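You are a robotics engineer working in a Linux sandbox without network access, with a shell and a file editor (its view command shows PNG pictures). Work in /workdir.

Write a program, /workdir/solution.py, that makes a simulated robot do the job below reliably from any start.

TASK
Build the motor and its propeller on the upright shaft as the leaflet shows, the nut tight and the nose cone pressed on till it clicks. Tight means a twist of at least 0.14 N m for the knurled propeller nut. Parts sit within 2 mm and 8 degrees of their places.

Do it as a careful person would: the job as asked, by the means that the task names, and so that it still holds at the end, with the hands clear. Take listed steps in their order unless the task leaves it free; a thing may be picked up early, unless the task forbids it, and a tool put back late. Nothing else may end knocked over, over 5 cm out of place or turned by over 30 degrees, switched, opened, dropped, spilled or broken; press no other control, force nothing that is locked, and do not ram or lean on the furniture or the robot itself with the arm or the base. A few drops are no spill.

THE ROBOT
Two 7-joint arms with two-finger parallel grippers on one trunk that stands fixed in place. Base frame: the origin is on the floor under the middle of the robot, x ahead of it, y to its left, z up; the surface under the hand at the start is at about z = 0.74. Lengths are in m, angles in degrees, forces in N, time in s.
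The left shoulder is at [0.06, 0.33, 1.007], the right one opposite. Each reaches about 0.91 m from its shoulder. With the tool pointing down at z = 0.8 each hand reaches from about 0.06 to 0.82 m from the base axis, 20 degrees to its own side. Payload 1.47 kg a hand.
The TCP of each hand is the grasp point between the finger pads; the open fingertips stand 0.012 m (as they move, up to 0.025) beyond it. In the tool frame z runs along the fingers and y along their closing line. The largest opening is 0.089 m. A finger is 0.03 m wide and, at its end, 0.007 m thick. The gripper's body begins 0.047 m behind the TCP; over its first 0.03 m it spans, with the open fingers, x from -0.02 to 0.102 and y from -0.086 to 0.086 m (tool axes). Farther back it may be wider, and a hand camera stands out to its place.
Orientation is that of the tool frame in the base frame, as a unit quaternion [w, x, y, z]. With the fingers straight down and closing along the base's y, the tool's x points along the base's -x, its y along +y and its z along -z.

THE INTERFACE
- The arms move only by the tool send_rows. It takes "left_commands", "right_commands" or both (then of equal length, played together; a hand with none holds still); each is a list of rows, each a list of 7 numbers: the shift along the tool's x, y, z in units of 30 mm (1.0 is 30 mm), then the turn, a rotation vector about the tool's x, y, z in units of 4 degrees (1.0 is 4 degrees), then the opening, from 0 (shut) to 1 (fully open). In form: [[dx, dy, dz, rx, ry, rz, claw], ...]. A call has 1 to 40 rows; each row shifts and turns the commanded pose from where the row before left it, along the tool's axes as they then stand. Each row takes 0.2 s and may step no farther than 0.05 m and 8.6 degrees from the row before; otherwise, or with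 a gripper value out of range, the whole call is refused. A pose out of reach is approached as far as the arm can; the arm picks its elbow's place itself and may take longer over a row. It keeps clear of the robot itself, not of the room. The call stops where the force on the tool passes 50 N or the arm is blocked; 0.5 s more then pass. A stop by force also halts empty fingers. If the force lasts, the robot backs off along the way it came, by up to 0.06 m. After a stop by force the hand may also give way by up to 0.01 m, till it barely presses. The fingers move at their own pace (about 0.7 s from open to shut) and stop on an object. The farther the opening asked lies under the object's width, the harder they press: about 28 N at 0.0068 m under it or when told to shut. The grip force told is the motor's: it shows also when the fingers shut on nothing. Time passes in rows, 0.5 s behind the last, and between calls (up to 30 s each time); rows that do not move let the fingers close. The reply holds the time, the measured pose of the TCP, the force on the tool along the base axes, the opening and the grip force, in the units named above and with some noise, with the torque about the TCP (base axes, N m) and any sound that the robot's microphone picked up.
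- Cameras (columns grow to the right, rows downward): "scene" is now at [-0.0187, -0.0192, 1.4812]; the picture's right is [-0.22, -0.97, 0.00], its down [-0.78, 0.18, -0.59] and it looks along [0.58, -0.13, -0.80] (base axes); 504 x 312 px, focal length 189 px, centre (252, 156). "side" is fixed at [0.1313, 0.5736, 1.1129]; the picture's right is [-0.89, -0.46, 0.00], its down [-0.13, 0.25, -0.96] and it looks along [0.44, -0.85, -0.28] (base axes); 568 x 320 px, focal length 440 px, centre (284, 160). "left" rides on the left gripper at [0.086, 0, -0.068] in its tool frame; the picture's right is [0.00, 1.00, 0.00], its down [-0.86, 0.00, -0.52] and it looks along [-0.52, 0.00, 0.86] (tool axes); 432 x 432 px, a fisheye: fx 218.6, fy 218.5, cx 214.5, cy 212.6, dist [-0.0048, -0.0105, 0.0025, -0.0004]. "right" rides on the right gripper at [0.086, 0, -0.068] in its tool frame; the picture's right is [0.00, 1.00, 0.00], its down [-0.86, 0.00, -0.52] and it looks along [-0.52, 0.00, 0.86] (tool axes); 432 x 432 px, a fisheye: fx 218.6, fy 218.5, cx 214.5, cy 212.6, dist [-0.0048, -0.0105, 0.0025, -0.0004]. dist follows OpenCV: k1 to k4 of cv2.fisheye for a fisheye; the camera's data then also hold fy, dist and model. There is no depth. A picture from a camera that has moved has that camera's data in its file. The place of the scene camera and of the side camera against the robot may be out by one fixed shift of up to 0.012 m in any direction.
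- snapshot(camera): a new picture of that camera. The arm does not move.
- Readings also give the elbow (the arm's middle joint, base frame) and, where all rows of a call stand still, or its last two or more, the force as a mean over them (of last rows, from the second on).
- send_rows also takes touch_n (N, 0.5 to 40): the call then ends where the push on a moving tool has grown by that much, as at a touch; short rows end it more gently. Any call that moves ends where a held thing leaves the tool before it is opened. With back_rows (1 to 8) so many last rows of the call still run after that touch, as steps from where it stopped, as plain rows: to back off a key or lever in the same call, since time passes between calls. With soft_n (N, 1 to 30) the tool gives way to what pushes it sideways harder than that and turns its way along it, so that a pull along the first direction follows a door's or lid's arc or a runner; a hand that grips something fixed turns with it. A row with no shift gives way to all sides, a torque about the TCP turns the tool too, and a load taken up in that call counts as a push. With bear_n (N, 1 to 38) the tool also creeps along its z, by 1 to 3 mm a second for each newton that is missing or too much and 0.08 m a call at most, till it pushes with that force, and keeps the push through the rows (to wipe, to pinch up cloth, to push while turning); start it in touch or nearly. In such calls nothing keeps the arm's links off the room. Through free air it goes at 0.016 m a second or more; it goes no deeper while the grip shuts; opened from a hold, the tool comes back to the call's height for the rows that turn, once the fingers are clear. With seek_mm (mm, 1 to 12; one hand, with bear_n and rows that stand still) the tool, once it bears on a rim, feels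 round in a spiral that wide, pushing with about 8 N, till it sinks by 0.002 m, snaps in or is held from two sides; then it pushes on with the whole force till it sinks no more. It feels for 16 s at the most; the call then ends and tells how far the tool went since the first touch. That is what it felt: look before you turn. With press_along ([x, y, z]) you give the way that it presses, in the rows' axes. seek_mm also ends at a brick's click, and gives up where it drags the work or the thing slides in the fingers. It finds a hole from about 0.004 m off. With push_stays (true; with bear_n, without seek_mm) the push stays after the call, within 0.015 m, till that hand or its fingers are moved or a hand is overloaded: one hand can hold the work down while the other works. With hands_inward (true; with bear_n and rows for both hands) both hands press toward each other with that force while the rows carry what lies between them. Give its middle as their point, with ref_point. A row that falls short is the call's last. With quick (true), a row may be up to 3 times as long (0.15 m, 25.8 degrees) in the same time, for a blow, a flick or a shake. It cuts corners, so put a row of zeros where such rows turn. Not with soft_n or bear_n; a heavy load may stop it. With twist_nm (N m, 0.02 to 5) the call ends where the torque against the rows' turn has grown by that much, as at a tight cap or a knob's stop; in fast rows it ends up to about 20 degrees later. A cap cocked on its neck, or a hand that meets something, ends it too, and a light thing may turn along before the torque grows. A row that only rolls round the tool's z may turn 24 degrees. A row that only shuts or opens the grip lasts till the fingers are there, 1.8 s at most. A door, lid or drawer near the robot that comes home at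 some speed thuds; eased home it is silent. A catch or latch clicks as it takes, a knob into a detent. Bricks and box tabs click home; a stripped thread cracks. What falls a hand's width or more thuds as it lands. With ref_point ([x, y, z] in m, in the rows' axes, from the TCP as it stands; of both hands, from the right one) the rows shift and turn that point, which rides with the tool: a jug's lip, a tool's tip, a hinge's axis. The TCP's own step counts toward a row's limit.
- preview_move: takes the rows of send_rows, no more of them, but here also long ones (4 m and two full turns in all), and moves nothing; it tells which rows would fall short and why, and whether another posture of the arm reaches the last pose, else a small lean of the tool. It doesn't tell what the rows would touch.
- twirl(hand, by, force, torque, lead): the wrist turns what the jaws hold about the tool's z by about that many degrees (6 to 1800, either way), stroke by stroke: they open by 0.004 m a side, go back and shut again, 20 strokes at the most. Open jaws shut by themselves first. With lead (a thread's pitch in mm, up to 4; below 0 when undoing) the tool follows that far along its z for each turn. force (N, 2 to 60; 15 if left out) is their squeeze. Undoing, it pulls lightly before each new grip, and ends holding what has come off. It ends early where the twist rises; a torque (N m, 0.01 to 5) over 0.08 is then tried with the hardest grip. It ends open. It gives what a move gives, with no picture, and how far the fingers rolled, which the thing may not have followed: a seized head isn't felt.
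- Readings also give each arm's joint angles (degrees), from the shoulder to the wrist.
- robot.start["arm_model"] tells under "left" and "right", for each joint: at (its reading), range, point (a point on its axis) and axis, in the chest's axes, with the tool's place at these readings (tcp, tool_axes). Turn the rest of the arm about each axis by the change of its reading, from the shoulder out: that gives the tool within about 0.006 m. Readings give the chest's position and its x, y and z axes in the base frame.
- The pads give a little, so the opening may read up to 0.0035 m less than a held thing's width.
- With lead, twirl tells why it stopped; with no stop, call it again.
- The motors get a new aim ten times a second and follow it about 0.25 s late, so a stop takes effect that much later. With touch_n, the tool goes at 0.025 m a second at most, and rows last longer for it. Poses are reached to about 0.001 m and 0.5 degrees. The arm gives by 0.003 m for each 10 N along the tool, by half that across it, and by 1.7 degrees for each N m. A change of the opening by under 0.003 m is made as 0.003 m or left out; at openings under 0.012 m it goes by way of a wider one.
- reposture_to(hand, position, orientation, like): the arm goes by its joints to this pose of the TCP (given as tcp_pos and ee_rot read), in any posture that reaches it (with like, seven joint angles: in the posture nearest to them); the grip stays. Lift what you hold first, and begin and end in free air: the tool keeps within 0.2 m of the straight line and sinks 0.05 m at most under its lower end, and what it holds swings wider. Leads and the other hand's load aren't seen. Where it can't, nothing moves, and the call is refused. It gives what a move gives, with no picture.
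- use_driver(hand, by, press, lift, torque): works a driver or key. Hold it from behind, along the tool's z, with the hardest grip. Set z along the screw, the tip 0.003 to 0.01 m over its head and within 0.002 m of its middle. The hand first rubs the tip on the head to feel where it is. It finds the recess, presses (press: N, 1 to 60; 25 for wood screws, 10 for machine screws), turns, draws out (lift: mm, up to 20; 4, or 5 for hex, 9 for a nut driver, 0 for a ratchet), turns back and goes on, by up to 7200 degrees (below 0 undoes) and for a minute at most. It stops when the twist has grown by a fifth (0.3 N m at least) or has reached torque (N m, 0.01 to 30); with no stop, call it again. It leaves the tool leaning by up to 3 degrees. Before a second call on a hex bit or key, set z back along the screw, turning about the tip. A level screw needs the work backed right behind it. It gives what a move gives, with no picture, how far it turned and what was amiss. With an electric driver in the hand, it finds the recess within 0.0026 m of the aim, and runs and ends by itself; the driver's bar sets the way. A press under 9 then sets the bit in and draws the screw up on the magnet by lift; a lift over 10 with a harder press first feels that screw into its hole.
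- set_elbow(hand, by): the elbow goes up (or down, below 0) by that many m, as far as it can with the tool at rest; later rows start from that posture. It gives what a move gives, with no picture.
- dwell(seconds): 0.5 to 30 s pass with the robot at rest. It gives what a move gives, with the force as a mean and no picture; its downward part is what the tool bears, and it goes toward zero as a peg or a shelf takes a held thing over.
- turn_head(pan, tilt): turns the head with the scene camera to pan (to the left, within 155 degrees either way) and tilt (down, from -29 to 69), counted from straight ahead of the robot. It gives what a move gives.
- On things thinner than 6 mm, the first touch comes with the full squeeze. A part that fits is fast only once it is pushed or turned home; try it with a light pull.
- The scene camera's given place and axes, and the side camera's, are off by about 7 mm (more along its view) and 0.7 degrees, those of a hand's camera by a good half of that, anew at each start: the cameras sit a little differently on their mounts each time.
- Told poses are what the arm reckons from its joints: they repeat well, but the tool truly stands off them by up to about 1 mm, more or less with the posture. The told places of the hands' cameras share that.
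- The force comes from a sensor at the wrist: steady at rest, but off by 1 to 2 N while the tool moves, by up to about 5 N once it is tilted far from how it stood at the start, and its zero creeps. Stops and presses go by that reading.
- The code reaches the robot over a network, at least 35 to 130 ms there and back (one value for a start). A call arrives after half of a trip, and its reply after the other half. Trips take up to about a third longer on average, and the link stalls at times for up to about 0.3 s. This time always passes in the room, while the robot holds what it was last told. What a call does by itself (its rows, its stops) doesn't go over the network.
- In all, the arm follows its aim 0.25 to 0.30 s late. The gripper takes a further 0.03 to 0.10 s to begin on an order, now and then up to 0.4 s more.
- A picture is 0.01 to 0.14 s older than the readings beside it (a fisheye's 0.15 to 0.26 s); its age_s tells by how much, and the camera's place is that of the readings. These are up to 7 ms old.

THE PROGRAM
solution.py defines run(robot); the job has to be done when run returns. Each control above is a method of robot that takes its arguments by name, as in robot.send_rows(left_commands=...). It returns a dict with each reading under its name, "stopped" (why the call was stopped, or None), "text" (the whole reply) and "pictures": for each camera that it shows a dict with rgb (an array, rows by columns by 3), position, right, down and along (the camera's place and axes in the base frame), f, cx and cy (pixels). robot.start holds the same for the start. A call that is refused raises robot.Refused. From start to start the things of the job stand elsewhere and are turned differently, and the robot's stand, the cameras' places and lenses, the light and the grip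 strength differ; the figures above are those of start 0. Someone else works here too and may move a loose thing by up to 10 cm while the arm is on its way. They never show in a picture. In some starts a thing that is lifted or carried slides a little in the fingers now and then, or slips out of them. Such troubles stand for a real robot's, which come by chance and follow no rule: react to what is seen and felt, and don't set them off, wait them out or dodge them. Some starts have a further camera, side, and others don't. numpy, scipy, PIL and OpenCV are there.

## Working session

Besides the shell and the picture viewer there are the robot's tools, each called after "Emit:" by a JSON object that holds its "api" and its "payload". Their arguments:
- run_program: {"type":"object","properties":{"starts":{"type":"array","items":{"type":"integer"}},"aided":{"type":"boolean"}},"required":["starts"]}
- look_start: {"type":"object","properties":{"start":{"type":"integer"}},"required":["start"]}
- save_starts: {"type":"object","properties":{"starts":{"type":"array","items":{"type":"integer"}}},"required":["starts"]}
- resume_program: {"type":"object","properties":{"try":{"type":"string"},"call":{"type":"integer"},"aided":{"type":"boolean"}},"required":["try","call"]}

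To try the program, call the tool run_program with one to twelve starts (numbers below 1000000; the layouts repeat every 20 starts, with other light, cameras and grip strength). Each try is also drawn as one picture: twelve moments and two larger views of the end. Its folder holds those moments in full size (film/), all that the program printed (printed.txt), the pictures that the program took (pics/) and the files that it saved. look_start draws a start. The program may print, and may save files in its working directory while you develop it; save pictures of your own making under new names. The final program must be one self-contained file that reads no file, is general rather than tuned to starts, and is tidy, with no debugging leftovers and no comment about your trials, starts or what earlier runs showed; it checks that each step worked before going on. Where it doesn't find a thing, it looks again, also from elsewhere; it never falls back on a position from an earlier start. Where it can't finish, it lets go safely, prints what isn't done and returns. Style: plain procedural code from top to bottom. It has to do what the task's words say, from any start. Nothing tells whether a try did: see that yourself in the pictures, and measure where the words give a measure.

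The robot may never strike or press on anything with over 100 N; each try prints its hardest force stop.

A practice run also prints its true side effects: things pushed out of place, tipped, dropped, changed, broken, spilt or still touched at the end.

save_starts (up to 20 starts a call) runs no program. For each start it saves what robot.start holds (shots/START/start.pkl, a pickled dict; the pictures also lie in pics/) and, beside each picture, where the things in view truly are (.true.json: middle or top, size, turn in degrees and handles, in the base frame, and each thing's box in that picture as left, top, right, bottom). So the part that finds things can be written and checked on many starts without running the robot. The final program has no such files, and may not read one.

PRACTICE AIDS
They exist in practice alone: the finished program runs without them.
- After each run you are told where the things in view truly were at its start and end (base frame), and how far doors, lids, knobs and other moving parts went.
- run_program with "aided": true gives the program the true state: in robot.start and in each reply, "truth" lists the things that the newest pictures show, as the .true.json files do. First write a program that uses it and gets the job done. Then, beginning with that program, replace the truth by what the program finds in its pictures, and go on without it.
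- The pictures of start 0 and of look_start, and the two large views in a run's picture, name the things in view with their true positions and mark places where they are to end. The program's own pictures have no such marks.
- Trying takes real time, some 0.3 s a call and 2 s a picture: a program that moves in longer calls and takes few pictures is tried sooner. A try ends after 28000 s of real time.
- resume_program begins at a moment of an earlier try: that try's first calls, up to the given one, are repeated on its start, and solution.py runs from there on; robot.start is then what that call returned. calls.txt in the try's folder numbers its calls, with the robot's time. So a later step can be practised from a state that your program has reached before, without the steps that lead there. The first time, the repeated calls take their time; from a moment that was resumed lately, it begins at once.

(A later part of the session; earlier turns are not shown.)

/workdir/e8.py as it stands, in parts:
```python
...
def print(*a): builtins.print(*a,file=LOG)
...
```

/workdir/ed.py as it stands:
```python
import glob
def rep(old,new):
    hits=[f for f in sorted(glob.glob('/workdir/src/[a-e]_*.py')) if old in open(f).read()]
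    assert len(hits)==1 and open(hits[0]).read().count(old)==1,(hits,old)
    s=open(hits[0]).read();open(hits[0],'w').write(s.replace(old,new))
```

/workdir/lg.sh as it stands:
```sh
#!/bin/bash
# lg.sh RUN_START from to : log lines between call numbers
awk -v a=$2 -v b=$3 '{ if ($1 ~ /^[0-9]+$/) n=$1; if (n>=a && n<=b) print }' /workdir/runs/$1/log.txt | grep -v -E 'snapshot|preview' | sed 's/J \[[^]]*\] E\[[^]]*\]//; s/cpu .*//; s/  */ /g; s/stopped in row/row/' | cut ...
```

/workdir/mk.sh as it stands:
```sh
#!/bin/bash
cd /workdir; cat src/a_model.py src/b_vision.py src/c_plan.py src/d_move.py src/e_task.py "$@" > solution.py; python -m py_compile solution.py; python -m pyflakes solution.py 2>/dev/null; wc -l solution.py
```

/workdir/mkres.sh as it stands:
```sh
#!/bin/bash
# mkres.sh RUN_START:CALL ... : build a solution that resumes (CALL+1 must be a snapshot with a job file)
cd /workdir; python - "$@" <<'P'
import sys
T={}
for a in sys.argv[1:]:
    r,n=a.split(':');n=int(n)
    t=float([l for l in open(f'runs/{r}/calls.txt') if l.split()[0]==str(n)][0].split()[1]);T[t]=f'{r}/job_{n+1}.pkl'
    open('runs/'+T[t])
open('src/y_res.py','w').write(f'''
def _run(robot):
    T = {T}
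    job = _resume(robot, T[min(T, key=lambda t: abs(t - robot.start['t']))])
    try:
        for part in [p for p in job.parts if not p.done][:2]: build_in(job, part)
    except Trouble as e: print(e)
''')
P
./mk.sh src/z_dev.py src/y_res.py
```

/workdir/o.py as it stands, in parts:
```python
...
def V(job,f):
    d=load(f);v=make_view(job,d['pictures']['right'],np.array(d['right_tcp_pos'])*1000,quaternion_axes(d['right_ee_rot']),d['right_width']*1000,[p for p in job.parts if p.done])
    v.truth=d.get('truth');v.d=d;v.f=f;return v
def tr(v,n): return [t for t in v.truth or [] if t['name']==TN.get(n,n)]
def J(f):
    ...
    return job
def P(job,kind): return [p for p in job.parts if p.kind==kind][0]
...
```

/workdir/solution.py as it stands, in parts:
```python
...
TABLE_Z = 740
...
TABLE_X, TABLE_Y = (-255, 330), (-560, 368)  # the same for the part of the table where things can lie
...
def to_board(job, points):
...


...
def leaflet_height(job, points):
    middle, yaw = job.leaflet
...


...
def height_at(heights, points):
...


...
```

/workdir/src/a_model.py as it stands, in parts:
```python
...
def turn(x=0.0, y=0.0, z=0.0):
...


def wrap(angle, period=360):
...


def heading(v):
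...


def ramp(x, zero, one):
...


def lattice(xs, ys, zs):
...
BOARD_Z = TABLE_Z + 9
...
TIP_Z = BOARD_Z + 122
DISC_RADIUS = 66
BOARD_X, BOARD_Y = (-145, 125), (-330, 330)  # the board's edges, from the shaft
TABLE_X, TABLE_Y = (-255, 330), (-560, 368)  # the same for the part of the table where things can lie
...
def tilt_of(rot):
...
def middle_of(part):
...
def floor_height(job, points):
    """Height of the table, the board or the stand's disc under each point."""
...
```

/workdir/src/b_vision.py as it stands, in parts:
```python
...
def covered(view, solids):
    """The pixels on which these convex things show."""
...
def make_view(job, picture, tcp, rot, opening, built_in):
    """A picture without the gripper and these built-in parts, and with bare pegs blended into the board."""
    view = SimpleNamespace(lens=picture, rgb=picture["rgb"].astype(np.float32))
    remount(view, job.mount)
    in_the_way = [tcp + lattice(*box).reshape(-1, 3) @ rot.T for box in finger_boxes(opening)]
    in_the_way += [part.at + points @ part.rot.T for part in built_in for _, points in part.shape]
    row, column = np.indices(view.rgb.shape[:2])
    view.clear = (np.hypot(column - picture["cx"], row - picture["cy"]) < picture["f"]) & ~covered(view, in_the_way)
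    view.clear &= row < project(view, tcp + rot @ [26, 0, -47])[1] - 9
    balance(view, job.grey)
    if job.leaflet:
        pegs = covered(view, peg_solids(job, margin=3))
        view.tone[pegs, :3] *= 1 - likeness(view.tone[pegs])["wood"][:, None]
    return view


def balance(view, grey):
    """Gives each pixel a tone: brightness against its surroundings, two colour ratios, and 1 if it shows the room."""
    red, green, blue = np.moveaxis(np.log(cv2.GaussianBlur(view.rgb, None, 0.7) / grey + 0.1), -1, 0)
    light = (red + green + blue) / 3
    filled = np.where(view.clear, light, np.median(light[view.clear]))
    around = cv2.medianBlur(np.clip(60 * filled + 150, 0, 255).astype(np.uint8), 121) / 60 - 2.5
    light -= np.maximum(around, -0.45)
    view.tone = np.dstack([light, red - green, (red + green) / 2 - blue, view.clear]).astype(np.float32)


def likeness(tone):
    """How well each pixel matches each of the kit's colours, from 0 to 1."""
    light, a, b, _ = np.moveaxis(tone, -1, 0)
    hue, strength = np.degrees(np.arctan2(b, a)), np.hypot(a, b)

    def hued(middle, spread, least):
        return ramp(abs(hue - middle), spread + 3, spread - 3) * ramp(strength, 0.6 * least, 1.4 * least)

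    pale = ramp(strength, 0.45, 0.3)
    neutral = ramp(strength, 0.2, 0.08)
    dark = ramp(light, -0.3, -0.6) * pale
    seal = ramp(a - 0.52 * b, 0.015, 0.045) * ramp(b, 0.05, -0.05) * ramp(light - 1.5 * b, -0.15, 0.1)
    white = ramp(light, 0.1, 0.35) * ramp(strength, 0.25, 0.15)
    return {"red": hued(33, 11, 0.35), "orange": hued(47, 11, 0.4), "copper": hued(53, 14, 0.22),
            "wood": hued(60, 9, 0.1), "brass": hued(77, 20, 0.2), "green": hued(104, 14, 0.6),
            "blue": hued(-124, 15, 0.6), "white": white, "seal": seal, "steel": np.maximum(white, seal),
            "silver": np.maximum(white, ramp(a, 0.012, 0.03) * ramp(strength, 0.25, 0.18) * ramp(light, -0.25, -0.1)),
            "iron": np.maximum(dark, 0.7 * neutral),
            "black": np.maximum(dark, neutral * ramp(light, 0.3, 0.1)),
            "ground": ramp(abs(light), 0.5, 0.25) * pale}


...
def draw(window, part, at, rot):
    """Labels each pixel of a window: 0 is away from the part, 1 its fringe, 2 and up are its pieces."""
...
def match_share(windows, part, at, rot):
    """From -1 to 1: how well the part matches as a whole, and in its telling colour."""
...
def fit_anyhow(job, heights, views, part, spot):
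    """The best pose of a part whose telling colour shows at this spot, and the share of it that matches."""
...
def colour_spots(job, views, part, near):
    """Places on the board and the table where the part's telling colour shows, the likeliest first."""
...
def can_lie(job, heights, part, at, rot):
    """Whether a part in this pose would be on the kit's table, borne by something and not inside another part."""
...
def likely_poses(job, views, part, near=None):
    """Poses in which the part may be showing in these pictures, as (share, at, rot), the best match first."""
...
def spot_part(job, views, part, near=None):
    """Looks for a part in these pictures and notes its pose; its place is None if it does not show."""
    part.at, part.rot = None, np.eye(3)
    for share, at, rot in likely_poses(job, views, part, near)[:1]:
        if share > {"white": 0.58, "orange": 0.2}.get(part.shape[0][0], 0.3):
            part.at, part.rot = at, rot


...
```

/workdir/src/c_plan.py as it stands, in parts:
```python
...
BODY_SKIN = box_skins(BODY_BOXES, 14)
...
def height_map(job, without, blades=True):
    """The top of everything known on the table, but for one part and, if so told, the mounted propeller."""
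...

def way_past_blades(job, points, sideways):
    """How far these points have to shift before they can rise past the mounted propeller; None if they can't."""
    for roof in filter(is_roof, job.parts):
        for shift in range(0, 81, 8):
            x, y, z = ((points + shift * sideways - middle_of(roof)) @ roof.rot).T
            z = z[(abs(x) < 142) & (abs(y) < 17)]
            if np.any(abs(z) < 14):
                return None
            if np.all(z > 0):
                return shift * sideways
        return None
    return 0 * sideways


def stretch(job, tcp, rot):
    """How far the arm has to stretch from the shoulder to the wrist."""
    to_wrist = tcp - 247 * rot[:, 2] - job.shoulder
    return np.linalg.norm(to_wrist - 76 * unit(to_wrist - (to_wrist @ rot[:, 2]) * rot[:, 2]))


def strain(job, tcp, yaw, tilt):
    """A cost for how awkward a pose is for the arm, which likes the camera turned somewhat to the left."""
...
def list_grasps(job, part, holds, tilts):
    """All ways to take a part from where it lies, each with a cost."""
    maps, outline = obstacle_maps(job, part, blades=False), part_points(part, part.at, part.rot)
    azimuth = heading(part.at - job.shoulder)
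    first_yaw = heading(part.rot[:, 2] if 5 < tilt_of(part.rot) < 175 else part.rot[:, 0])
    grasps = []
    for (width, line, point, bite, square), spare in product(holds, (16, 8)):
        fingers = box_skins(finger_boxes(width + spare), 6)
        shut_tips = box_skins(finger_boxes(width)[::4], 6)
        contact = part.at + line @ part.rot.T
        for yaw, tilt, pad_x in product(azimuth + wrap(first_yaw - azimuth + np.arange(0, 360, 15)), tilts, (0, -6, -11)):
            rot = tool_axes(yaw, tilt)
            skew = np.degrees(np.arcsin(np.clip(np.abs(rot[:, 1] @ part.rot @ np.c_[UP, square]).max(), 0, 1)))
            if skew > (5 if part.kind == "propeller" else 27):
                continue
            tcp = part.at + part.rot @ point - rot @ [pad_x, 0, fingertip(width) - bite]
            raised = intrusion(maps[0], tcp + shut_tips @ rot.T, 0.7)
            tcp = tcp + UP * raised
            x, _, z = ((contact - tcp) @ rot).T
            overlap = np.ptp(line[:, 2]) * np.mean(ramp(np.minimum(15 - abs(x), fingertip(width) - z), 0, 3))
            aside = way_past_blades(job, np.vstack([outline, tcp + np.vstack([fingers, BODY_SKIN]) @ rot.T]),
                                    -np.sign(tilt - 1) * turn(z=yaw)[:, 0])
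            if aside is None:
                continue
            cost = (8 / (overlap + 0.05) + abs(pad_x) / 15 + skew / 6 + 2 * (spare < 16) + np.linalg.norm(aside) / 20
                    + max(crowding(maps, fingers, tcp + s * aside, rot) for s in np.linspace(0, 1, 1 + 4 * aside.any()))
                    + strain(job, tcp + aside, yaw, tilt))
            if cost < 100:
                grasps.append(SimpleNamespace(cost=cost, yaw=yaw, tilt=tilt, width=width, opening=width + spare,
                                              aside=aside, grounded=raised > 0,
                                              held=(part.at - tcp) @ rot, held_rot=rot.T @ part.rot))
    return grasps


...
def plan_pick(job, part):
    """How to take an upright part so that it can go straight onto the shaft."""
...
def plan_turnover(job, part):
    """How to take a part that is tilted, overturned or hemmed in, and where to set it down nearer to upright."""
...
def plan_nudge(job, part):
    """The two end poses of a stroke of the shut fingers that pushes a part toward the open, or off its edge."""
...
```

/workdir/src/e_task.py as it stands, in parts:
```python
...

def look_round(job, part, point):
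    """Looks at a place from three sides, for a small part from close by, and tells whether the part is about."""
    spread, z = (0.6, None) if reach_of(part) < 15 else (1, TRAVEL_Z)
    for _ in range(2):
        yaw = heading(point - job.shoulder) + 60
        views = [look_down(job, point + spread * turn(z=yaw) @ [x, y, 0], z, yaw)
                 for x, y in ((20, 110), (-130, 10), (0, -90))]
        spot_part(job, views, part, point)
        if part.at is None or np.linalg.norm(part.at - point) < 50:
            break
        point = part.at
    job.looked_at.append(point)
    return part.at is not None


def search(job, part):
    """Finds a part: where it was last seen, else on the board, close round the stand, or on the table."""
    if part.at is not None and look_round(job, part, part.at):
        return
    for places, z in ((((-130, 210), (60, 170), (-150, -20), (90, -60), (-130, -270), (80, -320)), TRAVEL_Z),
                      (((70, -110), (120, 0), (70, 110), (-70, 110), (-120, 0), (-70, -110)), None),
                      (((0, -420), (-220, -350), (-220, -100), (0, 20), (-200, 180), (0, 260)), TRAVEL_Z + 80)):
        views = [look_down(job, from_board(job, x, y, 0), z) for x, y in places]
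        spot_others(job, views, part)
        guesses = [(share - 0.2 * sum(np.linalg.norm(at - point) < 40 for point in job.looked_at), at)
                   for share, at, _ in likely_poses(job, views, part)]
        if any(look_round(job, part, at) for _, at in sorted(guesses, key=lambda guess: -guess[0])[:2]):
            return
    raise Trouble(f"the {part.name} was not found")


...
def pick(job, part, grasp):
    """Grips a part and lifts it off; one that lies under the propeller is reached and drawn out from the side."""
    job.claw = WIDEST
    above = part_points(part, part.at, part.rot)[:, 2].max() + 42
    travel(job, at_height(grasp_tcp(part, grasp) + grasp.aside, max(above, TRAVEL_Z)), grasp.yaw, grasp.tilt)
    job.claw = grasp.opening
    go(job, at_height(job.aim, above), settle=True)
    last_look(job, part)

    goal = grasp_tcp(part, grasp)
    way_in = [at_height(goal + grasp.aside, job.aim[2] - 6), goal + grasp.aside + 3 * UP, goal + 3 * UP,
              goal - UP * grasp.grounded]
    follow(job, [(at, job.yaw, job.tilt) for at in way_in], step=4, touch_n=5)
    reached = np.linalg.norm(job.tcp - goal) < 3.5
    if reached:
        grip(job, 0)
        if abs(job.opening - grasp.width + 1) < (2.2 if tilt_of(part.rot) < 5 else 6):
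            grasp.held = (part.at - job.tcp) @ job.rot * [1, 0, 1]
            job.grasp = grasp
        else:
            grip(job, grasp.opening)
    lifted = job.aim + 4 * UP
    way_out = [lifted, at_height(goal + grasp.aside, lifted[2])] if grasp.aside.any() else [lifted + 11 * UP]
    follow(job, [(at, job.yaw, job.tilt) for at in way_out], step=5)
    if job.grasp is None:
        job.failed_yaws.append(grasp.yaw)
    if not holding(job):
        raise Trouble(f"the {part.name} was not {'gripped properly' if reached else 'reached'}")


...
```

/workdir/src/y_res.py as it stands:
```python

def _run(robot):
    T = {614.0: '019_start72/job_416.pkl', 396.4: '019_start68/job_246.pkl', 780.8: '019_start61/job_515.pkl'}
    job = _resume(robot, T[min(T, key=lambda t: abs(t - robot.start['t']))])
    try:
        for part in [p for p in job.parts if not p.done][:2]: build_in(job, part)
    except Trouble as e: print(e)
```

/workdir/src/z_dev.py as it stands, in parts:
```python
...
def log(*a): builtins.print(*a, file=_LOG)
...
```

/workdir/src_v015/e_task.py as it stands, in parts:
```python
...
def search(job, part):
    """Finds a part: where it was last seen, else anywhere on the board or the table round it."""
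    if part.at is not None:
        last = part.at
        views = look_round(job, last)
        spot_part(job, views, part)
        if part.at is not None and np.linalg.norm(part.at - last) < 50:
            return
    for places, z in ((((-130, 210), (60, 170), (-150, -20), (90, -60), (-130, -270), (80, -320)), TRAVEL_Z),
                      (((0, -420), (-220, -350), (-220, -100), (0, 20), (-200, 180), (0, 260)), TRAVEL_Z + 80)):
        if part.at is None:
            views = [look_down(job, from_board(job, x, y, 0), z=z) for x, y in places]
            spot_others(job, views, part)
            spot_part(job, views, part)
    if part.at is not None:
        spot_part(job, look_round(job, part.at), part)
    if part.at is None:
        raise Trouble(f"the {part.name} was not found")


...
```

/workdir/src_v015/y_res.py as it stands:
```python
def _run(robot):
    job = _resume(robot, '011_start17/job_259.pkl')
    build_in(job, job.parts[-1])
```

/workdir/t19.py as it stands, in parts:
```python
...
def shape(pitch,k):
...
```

```bash
cd /workdir && python - <<'E'
from ed import rep
rep('''    balance(view, job.grey)
    if job.leaflet:
''','''    balance(view, job.grey)
    if job.leaflet:
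        face = lattice(np.linspace(*BOARD_X, 19), np.linspace(*BOARD_Y, 43), [BOARD_Z])[1:-1, 1:-1].reshape(-1, 3)
        view.tone[..., 4] = covered(view, [job.shaft + face @ turn(z=job.board_yaw).T])
''')
rep('''    """Gives each pixel a tone: brightness against its surroundings, two colour ratios, and 1 if it shows the room."""''',
'''    """Gives each pixel a tone: brightness against its surroundings, two colour ratios, whether it is clear of the
    gripper, and whether it is known to show the board."""''')
rep('''(red + green) / 2 - blue, view.clear])''','''(red + green) / 2 - blue, view.clear, 0 * light])''')
rep('''    light, a, b, _ = np.moveaxis(tone, -1, 0)''','''    light, a, b, _, on_board = np.moveaxis(tone, -1, 0)''')
rep('''            "silver": np.maximum(white, ramp(a, 0.012, 0.03) * ramp(strength, 0.25, 0.18) * ramp(light, -0.25, -0.1)),
            "iron": np.maximum(dark, 0.7 * neutral),''','''            "silver": np.maximum(white, dull * on_board), "iron": np.maximum(dark, 0.7 * neutral),''')
rep('''    return {"red": hued''','''    dull = ramp(a, 0.012, 0.03) * ramp(strength, 0.25, 0.18) * ramp(light, -0.25, -0.1)  # metal turned from the light
    return {"red": hued''')
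E
python t23.py
```

```text
025_start62 129 [('', 0.71, 0.0, 0), ('', 0.55, 0.0, 41), ('', 0.65, 0.0, 51), ('', 0.68, 0.0, 90), ('TRUE', 0.59, 0.49, 52), ('', 0.3, 0.07, 90), ('', 0.27, 0.0, 90)]
025_start62 129 [('', 0.71, 0.0, 33), ('', 0.49, 0.0, 0), ('', 0.7, 0.0, 20), ('', 0.66, 0.0, 36), ('', 0.46, 0.0, 49), ('', 0.75, 0.0, 42), ('', 0.65, 0.0, 41), ('', 0.75, 0.0, 44)]
025_start69 39 [('TRUE', 0.6, 0.47, 42), ('', 0.53, 0.0, 46), ('', 0.74, 0.0, 58), ('', 0.32, 0.34, 28), ('', 0.57, 0.0, 34), ('', 0.12, 0.0, 90), ('', 0.52, 0.0, 38)]
025_start69 39 [('', 0.48, 0.01, 15), ('', 0.38, 0.0, 33), ('TRUE', 0.26, 0.2, 41), ('', 0.65, 0.0, 44), ('', 0.43, 0.0, 41), ('', 0.52, 0.49, 83), ('', 0.28, 0.0, 49), ('', 0.49, 0.63, 14)]
025_start71 33 [('TRUE', 0.81, 0.86, 37), ('', 0.61, 0.0, 49), ('', 0.73, 0.0, 53), ('', 0.74, 0.0, 65), ('', 0.78, 0.0, 48), ('', 0.76, 0.0, 64), ('', 0.28, 0.38, 36), ('', 0.49, 0.0, 90)]
025_start71 33 [('TRUE', 0.63, 0.71, 38), ('', 0.58, 0.0, 49), ('', 0.22, 0.01, 8), ('', 0.57, 0.22, 13), ('', 0.13, 0.78, 11), ('', 0.11, 0.84, 9), ('', 0.36, 0.0, 90), ('', 0.13, 0.76, 11)]
017_start74 27 [('TRUE', 0.86, 0.77, 30), ('', 0.43, 0.0, 90), ('', 0.74, 0.0, 75), ('', 0.42, 0.0, 90), ('', 0.37, 0.47, 76), ('', 0.37, 0.35, 81), ('', 0.4, 0.0, 90)]
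025_start66 0 [('TRUE', 0.91, 0.81, 0), ('', 0.57, 0.0, 48), ('', 0.31, 0.35, 46), ('', 0.44, 0.0, 90), ('', 0.45, 0.0, 90), ('', 0.38, 0.0, 90), ('', 0.5, 0.0, 90)]
019_start60 0 [('TRUE', 0.93, 0.89, 0), ('', 0.36, 0.0, 0), ('', 0.69, 0.0, 0), ('', 0.42, 0.0, 53), ('', 0.33, 0.0, 0), ('', 0.39, 0.0, 65), ('', 0.81, 0.0, 44), ('', 0.62, 0.0, 30)]
```

```bash
cd /workdir && python - <<'E'
from ed import rep
rep('''def fit(windows, part, at, rot, moves''','''def bore_share(windows, part, at, rot):
    """From 0 to 1: how plainly a dark spot shows where the part has its bore."""
    dips = [w.scores[-1, draw(w, part, at, rot) > 2] for w in windows]
    return sum(dip.sum() for dip in dips) / (BORE_SCORE * sum(map(len, dips)) + 1)


def fit(windows, part, at, rot, moves''')
rep('''WINDOW = 128
''','''WINDOW, BORE_SCORE = 128, 6
''')
rep('''= 6 * ramp(dip, 0.1, 0.6)''','''= BORE_SCORE * ramp(dip, 0.1, 0.6)''')
rep('''        results.append((score, match_share(windows, part, at, rot), at, rot))
''','''        share = match_share(windows, part, at, rot)
        if part.kind in PALE:
            share = min(share, bore_share(windows, part, at, rot) + 0.2)
        results.append((score, share, at, rot))
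''')
rep('''ONE_WAY_UP = (''','''PALE = ("backplate", "washer")  # these differ from a bright patch of the table only by their bores
ONE_WAY_UP = (''')
E
cat > t24.py <<'E'
# replay the searches of the runs for one kind: shares of true and false candidates
from o import *
import re
kind=sys.argv[1]
for run in sys.argv[2:]:
    fs=[f for f in sorted(glob.glob(f'runs/{run}/p*_{kind}_search.pkl'))];num=lambda f:int(f.split('/')[-1][1:5])
    groups=[];cur=[];n=0
    for l in open(f'runs/{run}/log.txt'):
        if l[0].isdigit():
            n=int(l.split()[0]);cur+=[f for f in fs if num(f)==n]
        elif cur and ('fit_anyhow' in l or 'spot_part' in l or 'confirm' in l): groups.append(cur);cur=[]
    for g in groups[:3]:
        job=J(f'runs/{run}/job_{num(g[-1])}.pkl');views=[V(job,f) for f in g];p=P(job,kind)
        T=[t for v in views for t in tr(v,kind)]
        if not T: continue
        c=np.array(T[-1]['centre'])*1000;h=height_map(job,p,False)
        r=[fit_anyhow(job,h,views,p,s) for s in colour_spots(job,views,p,None)[:6]];r=[x for x in r if can_lie(job,h,p,*x[1:])]
        print(run,len(g),T[-1]['tilt'],'true',[(round(float(s),2),round(tilt_of(R))) for s,a,R in r if np.linalg.norm(a-c)<12],'false',sorted([round(float(s),2) for s,a,R in r if np.linalg.norm(a-c)>=12])[::-1][:2],flush=True)
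E
python t24.py backplate 025_start62 025_start69 025_start71 025_start66 019_start61 > v/1.txt & python t24.py washer 025_start66 025_start71 019_start60 019_start61 017_start70 > v/2.txt; wait; cat v/1.txt v/2.txt
```

```text
025_start62 3 129 true [(0.41, 64)] false [0.2, 0.2]
025_start62 6 129 true [(0.62, 51)] false [0.2]
025_start62 3 129 true [] false [0.2, 0.2]
025_start69 6 39 true [(0.6, 42)] false [0.2, 0.2]
025_start69 3 39 true [(0.28, 44)] false [0.2, 0.2]
025_start69 6 39 true [(0.7, 40)] false [0.36, 0.2]
025_start71 6 33 true [(0.81, 37)] false [0.2, 0.2]
025_start71 3 33 true [(0.84, 34)] false [0.37, 0.11]
025_start71 6 33 true [(0.69, 37)] false [0.2, 0.13]
025_start66 6 0 true [(0.91, 0)] false [0.2, 0.2]
025_start66 3 0 true [(0.94, 0)] false [0.2, 0.2]
019_start61 6 180 true [(0.84, 0)] false [0.33, 0.2]
019_start61 3 180 true [(0.92, 0)] false [0.2, 0.2]
025_start66 3 0 true [(0.52, 73)] false [0.2, 0.2]
025_start66 6 0 true [(0.46, 0)] false [0.2, 0.2]
025_start66 3 0 true [] false [0.2, 0.2]
025_start71 6 180 true [(0.85, 0)] false [0.22, 0.2]
025_start71 3 180 true [(0.89, 0)] false [0.2, 0.2]
019_start60 6 48 true [(0.6, 48)] false [0.2, 0.2]
019_start60 3 48 true [(0.77, 46)] false [0.2, 0.2]
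019_start60 3 0 true [(0.9, 0)] false [0.2, 0.04]
019_start61 3 180 true [(0.69, 0)] false [0.2, 0.2]
019_start61 3 180 true [(0.85, 0)] false [0.2, 0.2]
019_start61 3 180 true [(0.85, 0)] false [0.2, 0.2]
017_start70 6 90 true [] false [0.2, 0.2]
017_start70 3 90 true [] false [0.2, 0.2]
017_start70 3 90 true [] false [0.09, 0.08]
```

```bash
cd /workdir && python - <<'E'
from ed import rep
rep('''if share > {"white": 0.58, "orange": 0.2}.get(part.shape[0][0], 0.3):''','''if share > (0.4 if part.kind in PALE else 0.2 if part.kind == "propeller" else 0.3):''')
rep('''        for yaw, tilt, pad_x in product(azimuth + wrap(first_yaw - azimuth + np.arange(0, 360, 15)), tilts, (0, -6, -11)):''',
'''        for yaw, tilt, pad_x in product(yaws, tilts, (0, -6, -11, 6, 11)):''')
rep('''    grasps = []
    for (width''','''    yaws = azimuth + wrap(first_yaw - azimuth + np.arange(0, 360, 15))
    grasps = []
    for (width''')
rep('''+ abs(pad_x) / 15 + skew / 6 + 2 * (spare < 16) + np.linalg.norm(aside) / 20
''','''+ max(-pad_x / 15, pad_x / 5) + skew / 6 + 2 * (spare < 16)
''')
rep('''                    + strain(job, tcp + aside, yaw, tilt))''','''                    + strain(job, tcp + aside, yaw, tilt) + np.linalg.norm(aside) / 20)''')
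rep('''def look_round(job, part, point):''','''def times_looked(job, point):
    return sum(np.linalg.norm(point - earlier) < 40 for earlier in job.looked_at)


def look_round(job, part, point):''')
rep('''        yaw = heading(point - job.shoulder) + 60
        views''','''        yaw = heading(point - job.shoulder) + 60 - 55 * (times_looked(job, point) % 3)
        views''')
rep('''    job.looked_at.append(point)
    return part.at is not None''','''    if part.at is None:
        job.looked_at.append(point)
    return part.at is not None''')
rep('''        guesses = [(share - 0.2 * sum(np.linalg.norm(at - point) < 40 for point in job.looked_at), at)
                   for share, at, _ in likely_poses(job, views, part)]''','''        guesses = [(share - 0.2 * times_looked(job, at), at) for share, at, _ in likely_poses(job, views, part)]''')
rep('''def times_looked(job, point):
''','''def times_looked(job, point):
    """How often the present part has been looked for here in vain."""
''')
E
cat > t25.py <<'E'
from o import *
import o
o.can_follow=lambda *a:True
job=J('runs/025_start75/job_176.pkl');part=job.parts[3]
for r in (30,34,38,45,55,78):
  out=[]
  for a in (-135,-110,-42,0,52,135,180):
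    part.at=job.shaft+turn(z=a)@[r,0,0];part.at[2]=floor_height(job,part.at);part.rot=np.eye(3)
    g=plan_pick(job,part)
    out.append(f'P{g.cost:3.0f}/{g.tilt}' if g else f'T{t[0].cost:3.0f}' if (t:=plan_turnover(job,part)) else 'N' if plan_nudge(job,part) else 'XXX')
  print(r,out,flush=True)
E
python t25.py > v/1.txt & python t20.py; wait; cat v/1.txt
```

```text
38 ['P  21', '  -  ', 'P  21', '  -  ', 'XXXXX', 'P  23', '  -  ']
45 ['P  18', '  -  ', 'P  19', 'P  19', 'P  21', 'P  20', 'P  19']
55 ['P  16', 'P  16', 'P  16', 'P  18', 'P  20', 'P  18', 'P  17']
78 ['P  16', 'P  14', 'P  13', '  -  ', 'P  12', 'P  12', 'P  14']
30 ['XXX', 'XXX', 'XXX', 'P 18/0', 'XXX', 'XXX', 'P 16/0']
34 ['P 17/0', 'XXX', 'P 17/0', 'P 16/0', 'XXX', 'P 19/0', 'P 15/0']
38 ['P 15/0', 'P 15/0', 'P 15/0', 'P 16/0', 'P 20/0', 'P 17/0', 'P 13/12']
45 ['P 10/35', 'P 12/0', 'P 11/0', 'P 13/0', 'P 15/0', 'P 11/35', 'P  8/25']
55 ['P  7/25', 'P  7/25', 'P  7/25', 'P 11/0', 'P  7/0', 'P  8/25', 'P  6/25']
78 ['XXX', 'P  8/0', 'P  7/0', 'P  6/0', 'P  5/0', 'P  6/0', 'P  8/0']
```

```bash
cd /workdir && python - <<'E'
from ed import rep
s=open('src/c_plan.py').read()
i=s.index('def way_past_blades');j=s.index('def stretch')
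s=s[:i]+'''def way_aside(job, part, points, sideways):
    """How far a part and these points have to shift to rise past the motor and its propeller; None if they can't."""
    for shift in np.arange(0, 81, 8)[:, None] * sideways:
        clear = np.linalg.norm((middle_of(part) + shift - job.shaft)[:2]) > MOTOR_RADIUS + part.width / 2
        for roof in filter(is_roof, job.parts):
            x, y, z = ((points + shift - middle_of(roof)) @ roof.rot).T
            z = z[(abs(x) < 142) & (abs(y) < 17)]
            if np.any(abs(z) < 14):
                return None
            clear &= np.all(z > 0)
        if clear:
            return shift
    return None


'''+s[j:]
open('src/c_plan.py','w').write(s)
rep('''            aside = way_past_blades(job, np.vstack([outline, tcp + np.vstack([fingers, BODY_SKIN]) @ rot.T]),
                                    -np.sign(tilt - 1) * turn(z=yaw)[:, 0])''','''            aside = way_aside(job, part, np.vstack([outline, tcp + np.vstack([fingers, BODY_SKIN]) @ rot.T]),
                              -np.sign(tilt or pad_x or -1) * turn(z=yaw)[:, 0])''')
rep('''DISC_RADIUS = 66
''','''DISC_RADIUS, MOTOR_RADIUS = 66, 36
''')
rep('''one that lies under the propeller is reached and drawn out from the side."""''','''one that lies under something is reached and drawn out from the side."""''')
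E
python t25.py > v/1.txt & python t20.py; wait; cat v/1.txt
for r in 025_start75 025_start62 025_start69; do grep -n -A4 TESTDROP runs/$r/log.txt | tail -5 | grep -E "^[0-9]+-[0-9]+ " | tail -1 | cut -c1-40;  grep -E "^[0-9]+ build_in snapshot" runs/$r/log.txt | cut -d' ' -f1 | tr '\n' ' '; echo; done
```

```text
38 ['P  22', '  -  ', 'P  22', '  -  ', 'XXXXX', 'P  23', '  -  ']
45 ['P  21', '  -  ', 'P  21', 'P  24', 'P  24', 'P  22', 'P  21']
55 ['P  16', 'P  16', 'P  16', 'P  18', 'P  20', 'P  18', 'P  17']
78 ['P  16', 'P  14', 'P  13', '  -  ', 'P  12', 'P  12', 'P  14']
30 ['XXX', 'XXX', 'XXX', 'P 19/0', 'XXX', 'XXX', 'P 17/0']
34 ['P 18/0', 'XXX', 'P 18/0', 'P 17/0', 'XXX', 'P 19/0', 'P 16/0']
38 ['P 15/0', 'P 15/0', 'P 16/0', 'P 16/0', 'P 20/0', 'P 17/0', 'P 15/0']
45 ['P 10/35', 'P 12/0', 'P 11/0', 'P 13/0', 'P 15/0', 'P 11/35', 'P  8/25']
55 ['P  7/25', 'P  7/25', 'P  7/25', 'P 11/0', 'P  7/0', 'P  8/25', 'P  6/25']
78 ['XXX', 'P  8/0', 'P  7/0', 'P  6/0', 'P  5/0', 'P  6/0', 'P  8/0']
215-144 build_in  228.8 [ 539.6 -149.8  
94 145 182 211 236 261 290 304 318 332 
364-270 feel_top touc 438.7 [ 439.6 -150
197 277 370 459 546 633 722 809 896 983 
328-235 build_in  401.8 [ 490.6 -250.6  
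180 236 317 404 485 566 653 736 823 910 
```

```bash
cd /workdir && ./mkres.sh 025_start75:144 025_start62:276 025_start69:235 && sed -i 's/\[:2\]: build_in/[:1]: build_in/' src/y_res.py mkres.sh && ./mk.sh src/z_dev.py src/y_res.py
```

```text
1540 solution.py
1540 solution.py
```

Emit:
{"api": "resume_program", "payload": {"try": "025_start75", "call": 144, "aided": true}}

```text
start 75: the program ran to its end; ended at 304 s after 48 calls; force stops 0; side effects: none; picture: runs/026_start75/film.png
truly, at the start (base frame, m): ball bearing middle [0.615, -0.02, 0.764], turned -90.0 degrees; cross mount middle [0.53, 0.015, 0.763], turned -90.0 degrees; copper stator middle [0.417, 0.096, 0.759], turned -37.0 degrees; ball bearing middle [0.615, 0.04, 0.764], turned -90.0 degrees; motor bell middle [0.406, 0.025, 0.764], turned -86.0 degrees; blue drive hub middle [0.615, -0.28, 0.766], turned -90.0 degrees; spinner backplate middle [0.535, -0.305, 0.763], turned -90.0 degrees; black propeller middle [0.455, -0.33, 0.767], turned -90.0 degrees; white washer middle [0.615, -0.34, 0.762], turned -90.0 degrees; knurled propeller nut middle [0.615, -0.4, 0.768], turned -90.0 degrees; green nose cone middle [0.518, -0.053, 0.766], turned 174.0 degrees; motor stand middle [0.54, -0.15, 0.81], turned -90.0 degrees; motor kit board middle [0.53, -0.15, 0.752], turned -90.0 degrees
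truly, at the end (base frame, m): ball bearing middle [0.54, -0.15, 0.778], turned -115.0 degrees; cross mount middle [0.541, -0.15, 0.791], turned -89.0 degrees; copper stator middle [0.54, -0.15, 0.791], turned -52.0 degrees; ball bearing middle [0.54, -0.15, 0.804], turned 125.0 degrees; brass spacer middle [0.615, 0.1, 0.763], turned -90.0 degrees; motor bell middle [0.406, 0.025, 0.764], turned -86.0 degrees; blue drive hub middle [0.615, -0.28, 0.766], turned -90.0 degrees; spinner backplate middle [0.535, -0.305, 0.763], turned -90.0 degrees; black propeller middle [0.455, -0.33, 0.767], turned -90.0 degrees; white washer middle [0.615, -0.34, 0.762], turned -90.0 degrees; knurled propeller nut middle [0.615, -0.4, 0.768], turned -90.0 degrees; green nose cone middle [0.518, -0.053, 0.766], turned 174.0 degrees; motor stand middle [0.54, -0.15, 0.81], turned -90.0 degrees; motor kit board middle [0.53, -0.15, 0.752], turned -90.0 degrees; motor leaflet middle [0.839, -0.221, 0.873], turned -81.0 degrees; pad carton middle [0.49, 0.441, 0.767], turned -90.0 degrees
```

Emit:
{"api": "resume_program", "payload": {"try": "025_start62", "call": 276, "aided": true}}

```text
start 62: the program ran to its end; ended at 847 s after 272 calls; force stops 0; side effects: none; picture: runs/027_start62/film.png
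truly, at the start (base frame, m): ball bearing middle [0.515, -0.02, 0.764], turned -90.0 degrees; cross mount middle [0.283, 0.02, 0.761], turned -158.0 degrees; copper stator middle [0.571, 0.136, 0.757], turned -90.0 degrees; ball bearing middle [0.515, 0.04, 0.764], turned -90.0 degrees; motor bell middle [0.375, 0.155, 0.764], turned -81.0 degrees; blue drive hub middle [0.515, -0.28, 0.766], turned -90.0 degrees; spinner backplate middle [0.435, -0.305, 0.763], turned -90.0 degrees; black propeller middle [0.355, -0.33, 0.767], turned -90.0 degrees; white washer middle [0.515, -0.34, 0.762], turned -90.0 degrees; knurled propeller nut middle [0.515, -0.4, 0.768], turned -90.0 degrees; green nose cone middle [0.474, -0.383, 0.766], turned -172.0 degrees; motor stand middle [0.44, -0.15, 0.81], turned -90.0 degrees; motor leaflet middle [0.697, -0.185, 0.873], turned -94.0 degrees; motor kit board middle [0.43, -0.15, 0.752], turned -90.0 degrees; yellow cloth middle [0.442, 0.31, 0.758], its own corners [[0.366, 0.42, 0.745], [0.356, 0.241, 0.745], [0.52, 0.226, 0.76], [0.515, 0.396, 0.745]], 38% lying open
truly, at the end (base frame, m): ball bearing middle [0.44, -0.15, 0.778], turned -65.0 degrees; cross mount middle [0.44, -0.15, 0.791], turned 91.0 degrees; copper stator middle [0.44, -0.15, 0.791], turned -17.0 degrees; ball bearing middle [0.44, -0.15, 0.804], turned -86.0 degrees; motor bell middle [0.44, -0.15, 0.801], turned -122.0 degrees; blue drive hub middle [0.44, -0.15, 0.821], turned -62.0 degrees; spinner backplate middle [0.403, -0.14, 0.78], turned -138.0 degrees; black propeller middle [0.355, -0.33, 0.767], turned -90.0 degrees; white washer middle [0.515, -0.34, 0.762], turned -90.0 degrees; knurled propeller nut middle [0.515, -0.4, 0.768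], turned -90.0 degrees; green nose cone middle [0.474, -0.383, 0.766], turned -172.0 degrees; motor leaflet middle [0.698, -0.184, 0.873], turned -93.0 degrees; pad carton middle [0.39, 0.441, 0.767], turned -90.0 degrees; oil bottle middle [0.463, 0.441, 0.777], turned -90.0 degrees; yellow cloth middle [0.442, 0.31, 0.758], its own corners [[0.366, 0.42, 0.745], [0.356, 0.241, 0.745], [0.52, 0.226, 0.76], [0.515, 0.396, 0.745]], 38% lying open; cork block middle [0.538, 0.441, 0.764], turned -90.0 degrees
the hand can't get at the backplate
```

Emit:
{"api": "resume_program", "payload": {"try": "025_start69", "call": 235, "aided": true}}

```text
start 69: the program ran to its end; ended at 1738 s after 847 calls; force stops 0; side effects: none; picture: runs/028_start69/film.png
truly, at the start (base frame, m): ball bearing middle [0.565, -0.12, 0.764], turned -90.0 degrees; cross mount middle [0.491, -0.125, 0.763], turned 155.0 degrees; copper stator middle [0.379, -0.128, 0.759], turned 131.0 degrees; ball bearing middle [0.565, -0.06, 0.764], turned -90.0 degrees; brass spacer middle [0.565, 0.0, 0.763], turned -90.0 degrees; motor bell middle [0.383, 0.023, 0.764], turned -126.0 degrees; blue drive hub middle [0.565, -0.38, 0.766], turned -90.0 degrees; spinner backplate middle [0.485, -0.405, 0.763], turned -90.0 degrees; black propeller middle [0.405, -0.43, 0.767], turned -90.0 degrees; white washer middle [0.565, -0.44, 0.762], turned -90.0 degrees; knurled propeller nut middle [0.565, -0.5, 0.768], turned -90.0 degrees; green nose cone middle [0.658, -0.554, 0.751], turned -116.0 degrees; motor stand middle [0.49, -0.25, 0.81], turned -90.0 degrees; motor kit board middle [0.48, -0.25, 0.752], turned -90.0 degrees; yellow cloth middle [0.492, 0.21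, 0.758], its own corners [[0.416, 0.32, 0.745], [0.406, 0.141, 0.745], [0.57, 0.127, 0.76], [0.565, 0.296, 0.745]], 38% lying open; motor leaflet middle [0.753, -0.235, 0.873], turned -96.0 degrees
truly, at the end (base frame, m): ball bearing middle [0.491, -0.25, 0.778], turned -90.0 degrees; cross mount middle [0.491, -0.25, 0.791], turned 90.0 degrees; copper stator middle [0.492, -0.25, 0.791], turned 128.0 degrees; ball bearing middle [0.491, -0.25, 0.804], turned -92.0 degrees; brass spacer middle [0.49, -0.25, 0.809], turned -99.0 degrees; motor bell middle [0.491, -0.25, 0.801], turned -152.0 degrees; blue drive hub middle [0.491, -0.25, 0.821], turned -75.0 degrees; spinner backplate middle [0.42, -0.295, 0.77], turned 37.0 degrees; black propeller middle [0.404, -0.43, 0.767], turned -85.0 degrees; white washer middle [0.565, -0.44, 0.762], turned -90.0 degrees; knurled propeller nut middle [0.565, -0.5, 0.768], turned -90.0 degrees; green nose cone middle [0.658, -0.554, 0.751], turned -116.0 degrees; yellow cloth middle [0.492, 0.21, 0.758], its own corners [[0.416, 0.32, 0.745], [0.406, 0.141, 0.745], [0.57, 0.127, 0.76], [0.565, 0.296, 0.745]], 38% lying open; motor stand middle [0.491, -0.25, 0.81], turned -90.0 degrees; motor kit board middle [0.48, -0.25, 0.752], turned -90.0 degrees; green wash tray middle [0.588, 0.25, 0.748], turned -90.0 degrees
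the backplate was not found
```

```bash
cd /workdir && for r in $(ls runs | tail -3); do echo $r; ./lg.sh $r 0 400 170 | grep -E 'spot_part|TROUBLE|build_in touc|plan_pick|plan_turnover|plan_nudge|left the|pick touc|done'| sed 's/F \[[^]]*\]//' | uniq | head -16; done
```

```text
026_start75
 * spot_part upper bearing [ 562.6 -121. 766. ] tilt 0 hd 0 T[ 563 -121 766]/180 
 * plan_pick cost 20.4 yaw -125 tilt 0 open 32 held [11. -0. 25.9] gr True end 
29 pick touc 270.1 [ 569.2 -111.9 787.9] y-125 t0  w32.4 T[ 563 -121 766]/180 
 * build_in done 
027_start62
 * spot_part backplate none 
 ! TROUBLE search the backplate was not found
 * spot_part backplate none 
 * spot_part backplate [ 611.2 -369.5 785.5] tilt 26 hd 141 T[ 403 -140 780]/129 
 * plan_turnover None 
 * plan_nudge None 
 * spot_part backplate [ 612.4 -368.8 783. ] tilt 25 hd 154 T[ 403 -140 780]/129 
 * plan_turnover None 
 * plan_nudge None 
 * spot_part backplate [ 611.7 -369.1 784.9] tilt 23 hd 164 T[ 403 -140 780]/129 
 * plan_turnover None 
 * plan_nudge None 
 * spot_part backplate [ 611.6 -368.8 784.6] tilt 20 hd 157 T[ 403 -140 780]/129 
 * plan_turnover None 
 * plan_nudge None 
 * spot_part backplate [ 611.2 -368.3 785.4] tilt 15 hd 163 T[ 403 -140 780]/129 
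028_start69
 * spot_part backplate [ 435. -284.8 764.9] tilt 44 hd -158 T[ 434 -284 764]/39 
 * plan_turnover cost 8.8 yaw 37 tilt 25 open 58 held [-1.3 -0.4 23.8] gr True end -17.94853421551889 -> [ 454.1 -127.2 776.2] 27 
24 pick touc 436.1 [ 429.9 -288.9 785.1] y37 t25  w58.2 T[ 434 -284 764]/39 
 ! TROUBLE pick the backplate was not gripped properly
 * spot_part backplate none 
 * spot_part backplate [ 660.6 -415.2 786. ] tilt 11 hd -161 T[ 420 -295 770]/90 
 * spot_part backplate none 
 ! TROUBLE search the backplate was not found
 * spot_part backplate none 
 * spot_part backplate [ 661.1 -415.6 788. ] tilt 17 hd -168 T[ 420 -295 770]/90 
 * spot_part backplate none 
 * spot_part backplate [ 661.4 -415.6 789.3] tilt 13 hd -170 T[ 420 -295 770]/90 
 * spot_part backplate none 
 ! TROUBLE search the backplate was not found
 * spot_part backplate none 
 ! TROUBLE search the backplate was not found
```

```bash
cd /workdir && python - <<'E'
from ed import rep
rep('''    return (to_board(job, at)[1] < TABLE_Y[1] and middle[2] > floor_height(job, middle) - 5
            and np.min(points[:, 2] - height_at(heights, points)) < 8
''','''    return (to_board(job, at)[1] < TABLE_Y[1] and leaflet_height(job, middle) < TABLE_Z + 15
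            and middle[2] > floor_height(job, middle) - 5 and np.min(points[:, 2] - height_at(heights, points)) < 8
''')
rep('''Lengths are in mm and angles in degrees; only the calls to the robot use metres.
''','''The program surveys the kit's board, then takes the parts in the leaflet's order: it finds each one, stands it
upright if need be, threads it on the shaft and feels that it is seated. The nut is twirled tight and the nose cone
pressed till it clicks. A part that has been moved or has slipped from the fingers is looked for and fetched again.

Lengths are in mm and angles in degrees; only the calls to the robot use metres.
''')
rep('''# an opening that holds a blade loosely''','''# an opening that holds a blade lightly''')
E
./mk.sh && python - <<'E'
import ast,collections,re
s=open('/workdir/solution.py').read();t=ast.parse(s)
loads=collections.Counter(n.id for n in ast.walk(t) if isinstance(n,ast.Name) and isinstance(n.ctx,ast.Load))
names=[n.name for n in t.body if isinstance(n,(ast.FunctionDef,ast.ClassDef))]+[x.id for n in t.body if isinstance(n,ast.Assign) for x in ast.walk(n) if isinstance(x,ast.Name) and isinstance(x.ctx,ast.Store)]+[a.asname or a.name for n in t.body if isinstance(n,(ast.Import,ast.ImportFrom)) for a in n.names]
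print('unused',[n for n in names if not loads[n]])
import builtins
for f in t.body:
    if isinstance(f,ast.FunctionDef):
        L={n.id for n in ast.walk(f) if isinstance(n,ast.Name) and isinstance(n.ctx,ast.Load)}
        S={n.id for n in ast.walk(f) if isinstance(n,ast.Name) and isinstance(n.ctx,ast.Store)}|{a.arg for a in ast.walk(f) if isinstance(a,ast.arg)}|{g.name for g in ast.walk(f) if isinstance(g,ast.FunctionDef) and g is not f}|{h.name for h in ast.walk(f) if isinstance(h,ast.ExceptHandler) and h.name}
        if S-L-{'_'}: print(f.name,'unused',S-L-{'_'})
        if u:=L-S-set(names)-set(dir(builtins)): print(f.name,'UNDEFINED',u)
print('long',[i+1 for i,l in enumerate(s.split('\n')) if len(l)>120]);print(re.findall(r'.*(?:print\(|open\().*',s));print([l.split('#')[1] for l in s.split('\n') if '#' in l and '----' not in l])
E
rm -rf runs/02[678]_*; ./mk.sh src/z_dev.py
```

```text
1455 solution.py
unused ['run']
may_lean unused {'job'}
long []
['        print(f"Stopped: {trouble}. Not done: {\', \'.join(p.name for p in job.parts if not p.done)}.")']
[" the board's edges, from the shaft", ' the same for the part of the table where things can lie', ' What each part looks like: convex pieces round its axis, the first in its telling colour.', " In the leaflet's order: name, shape, width, height, height of its seat over the collar, the band of its wall", ' that can be gripped, how far over its foot the pads should end, and its peg on the board (None: it lies loose).', ' an opening that holds a blade lightly', ' these differ from a bright patch of the table only by their bores', ' how far behind the TCP the shaft may reach between the fingers', ' metal turned from the light', ' its red top also shows through its mouth', " other people's things lie past the board's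 left end", " at this tilt the camera looks down and the shaft passes the gripper's body", ' missed here, then found here again']
1537 solution.py
```

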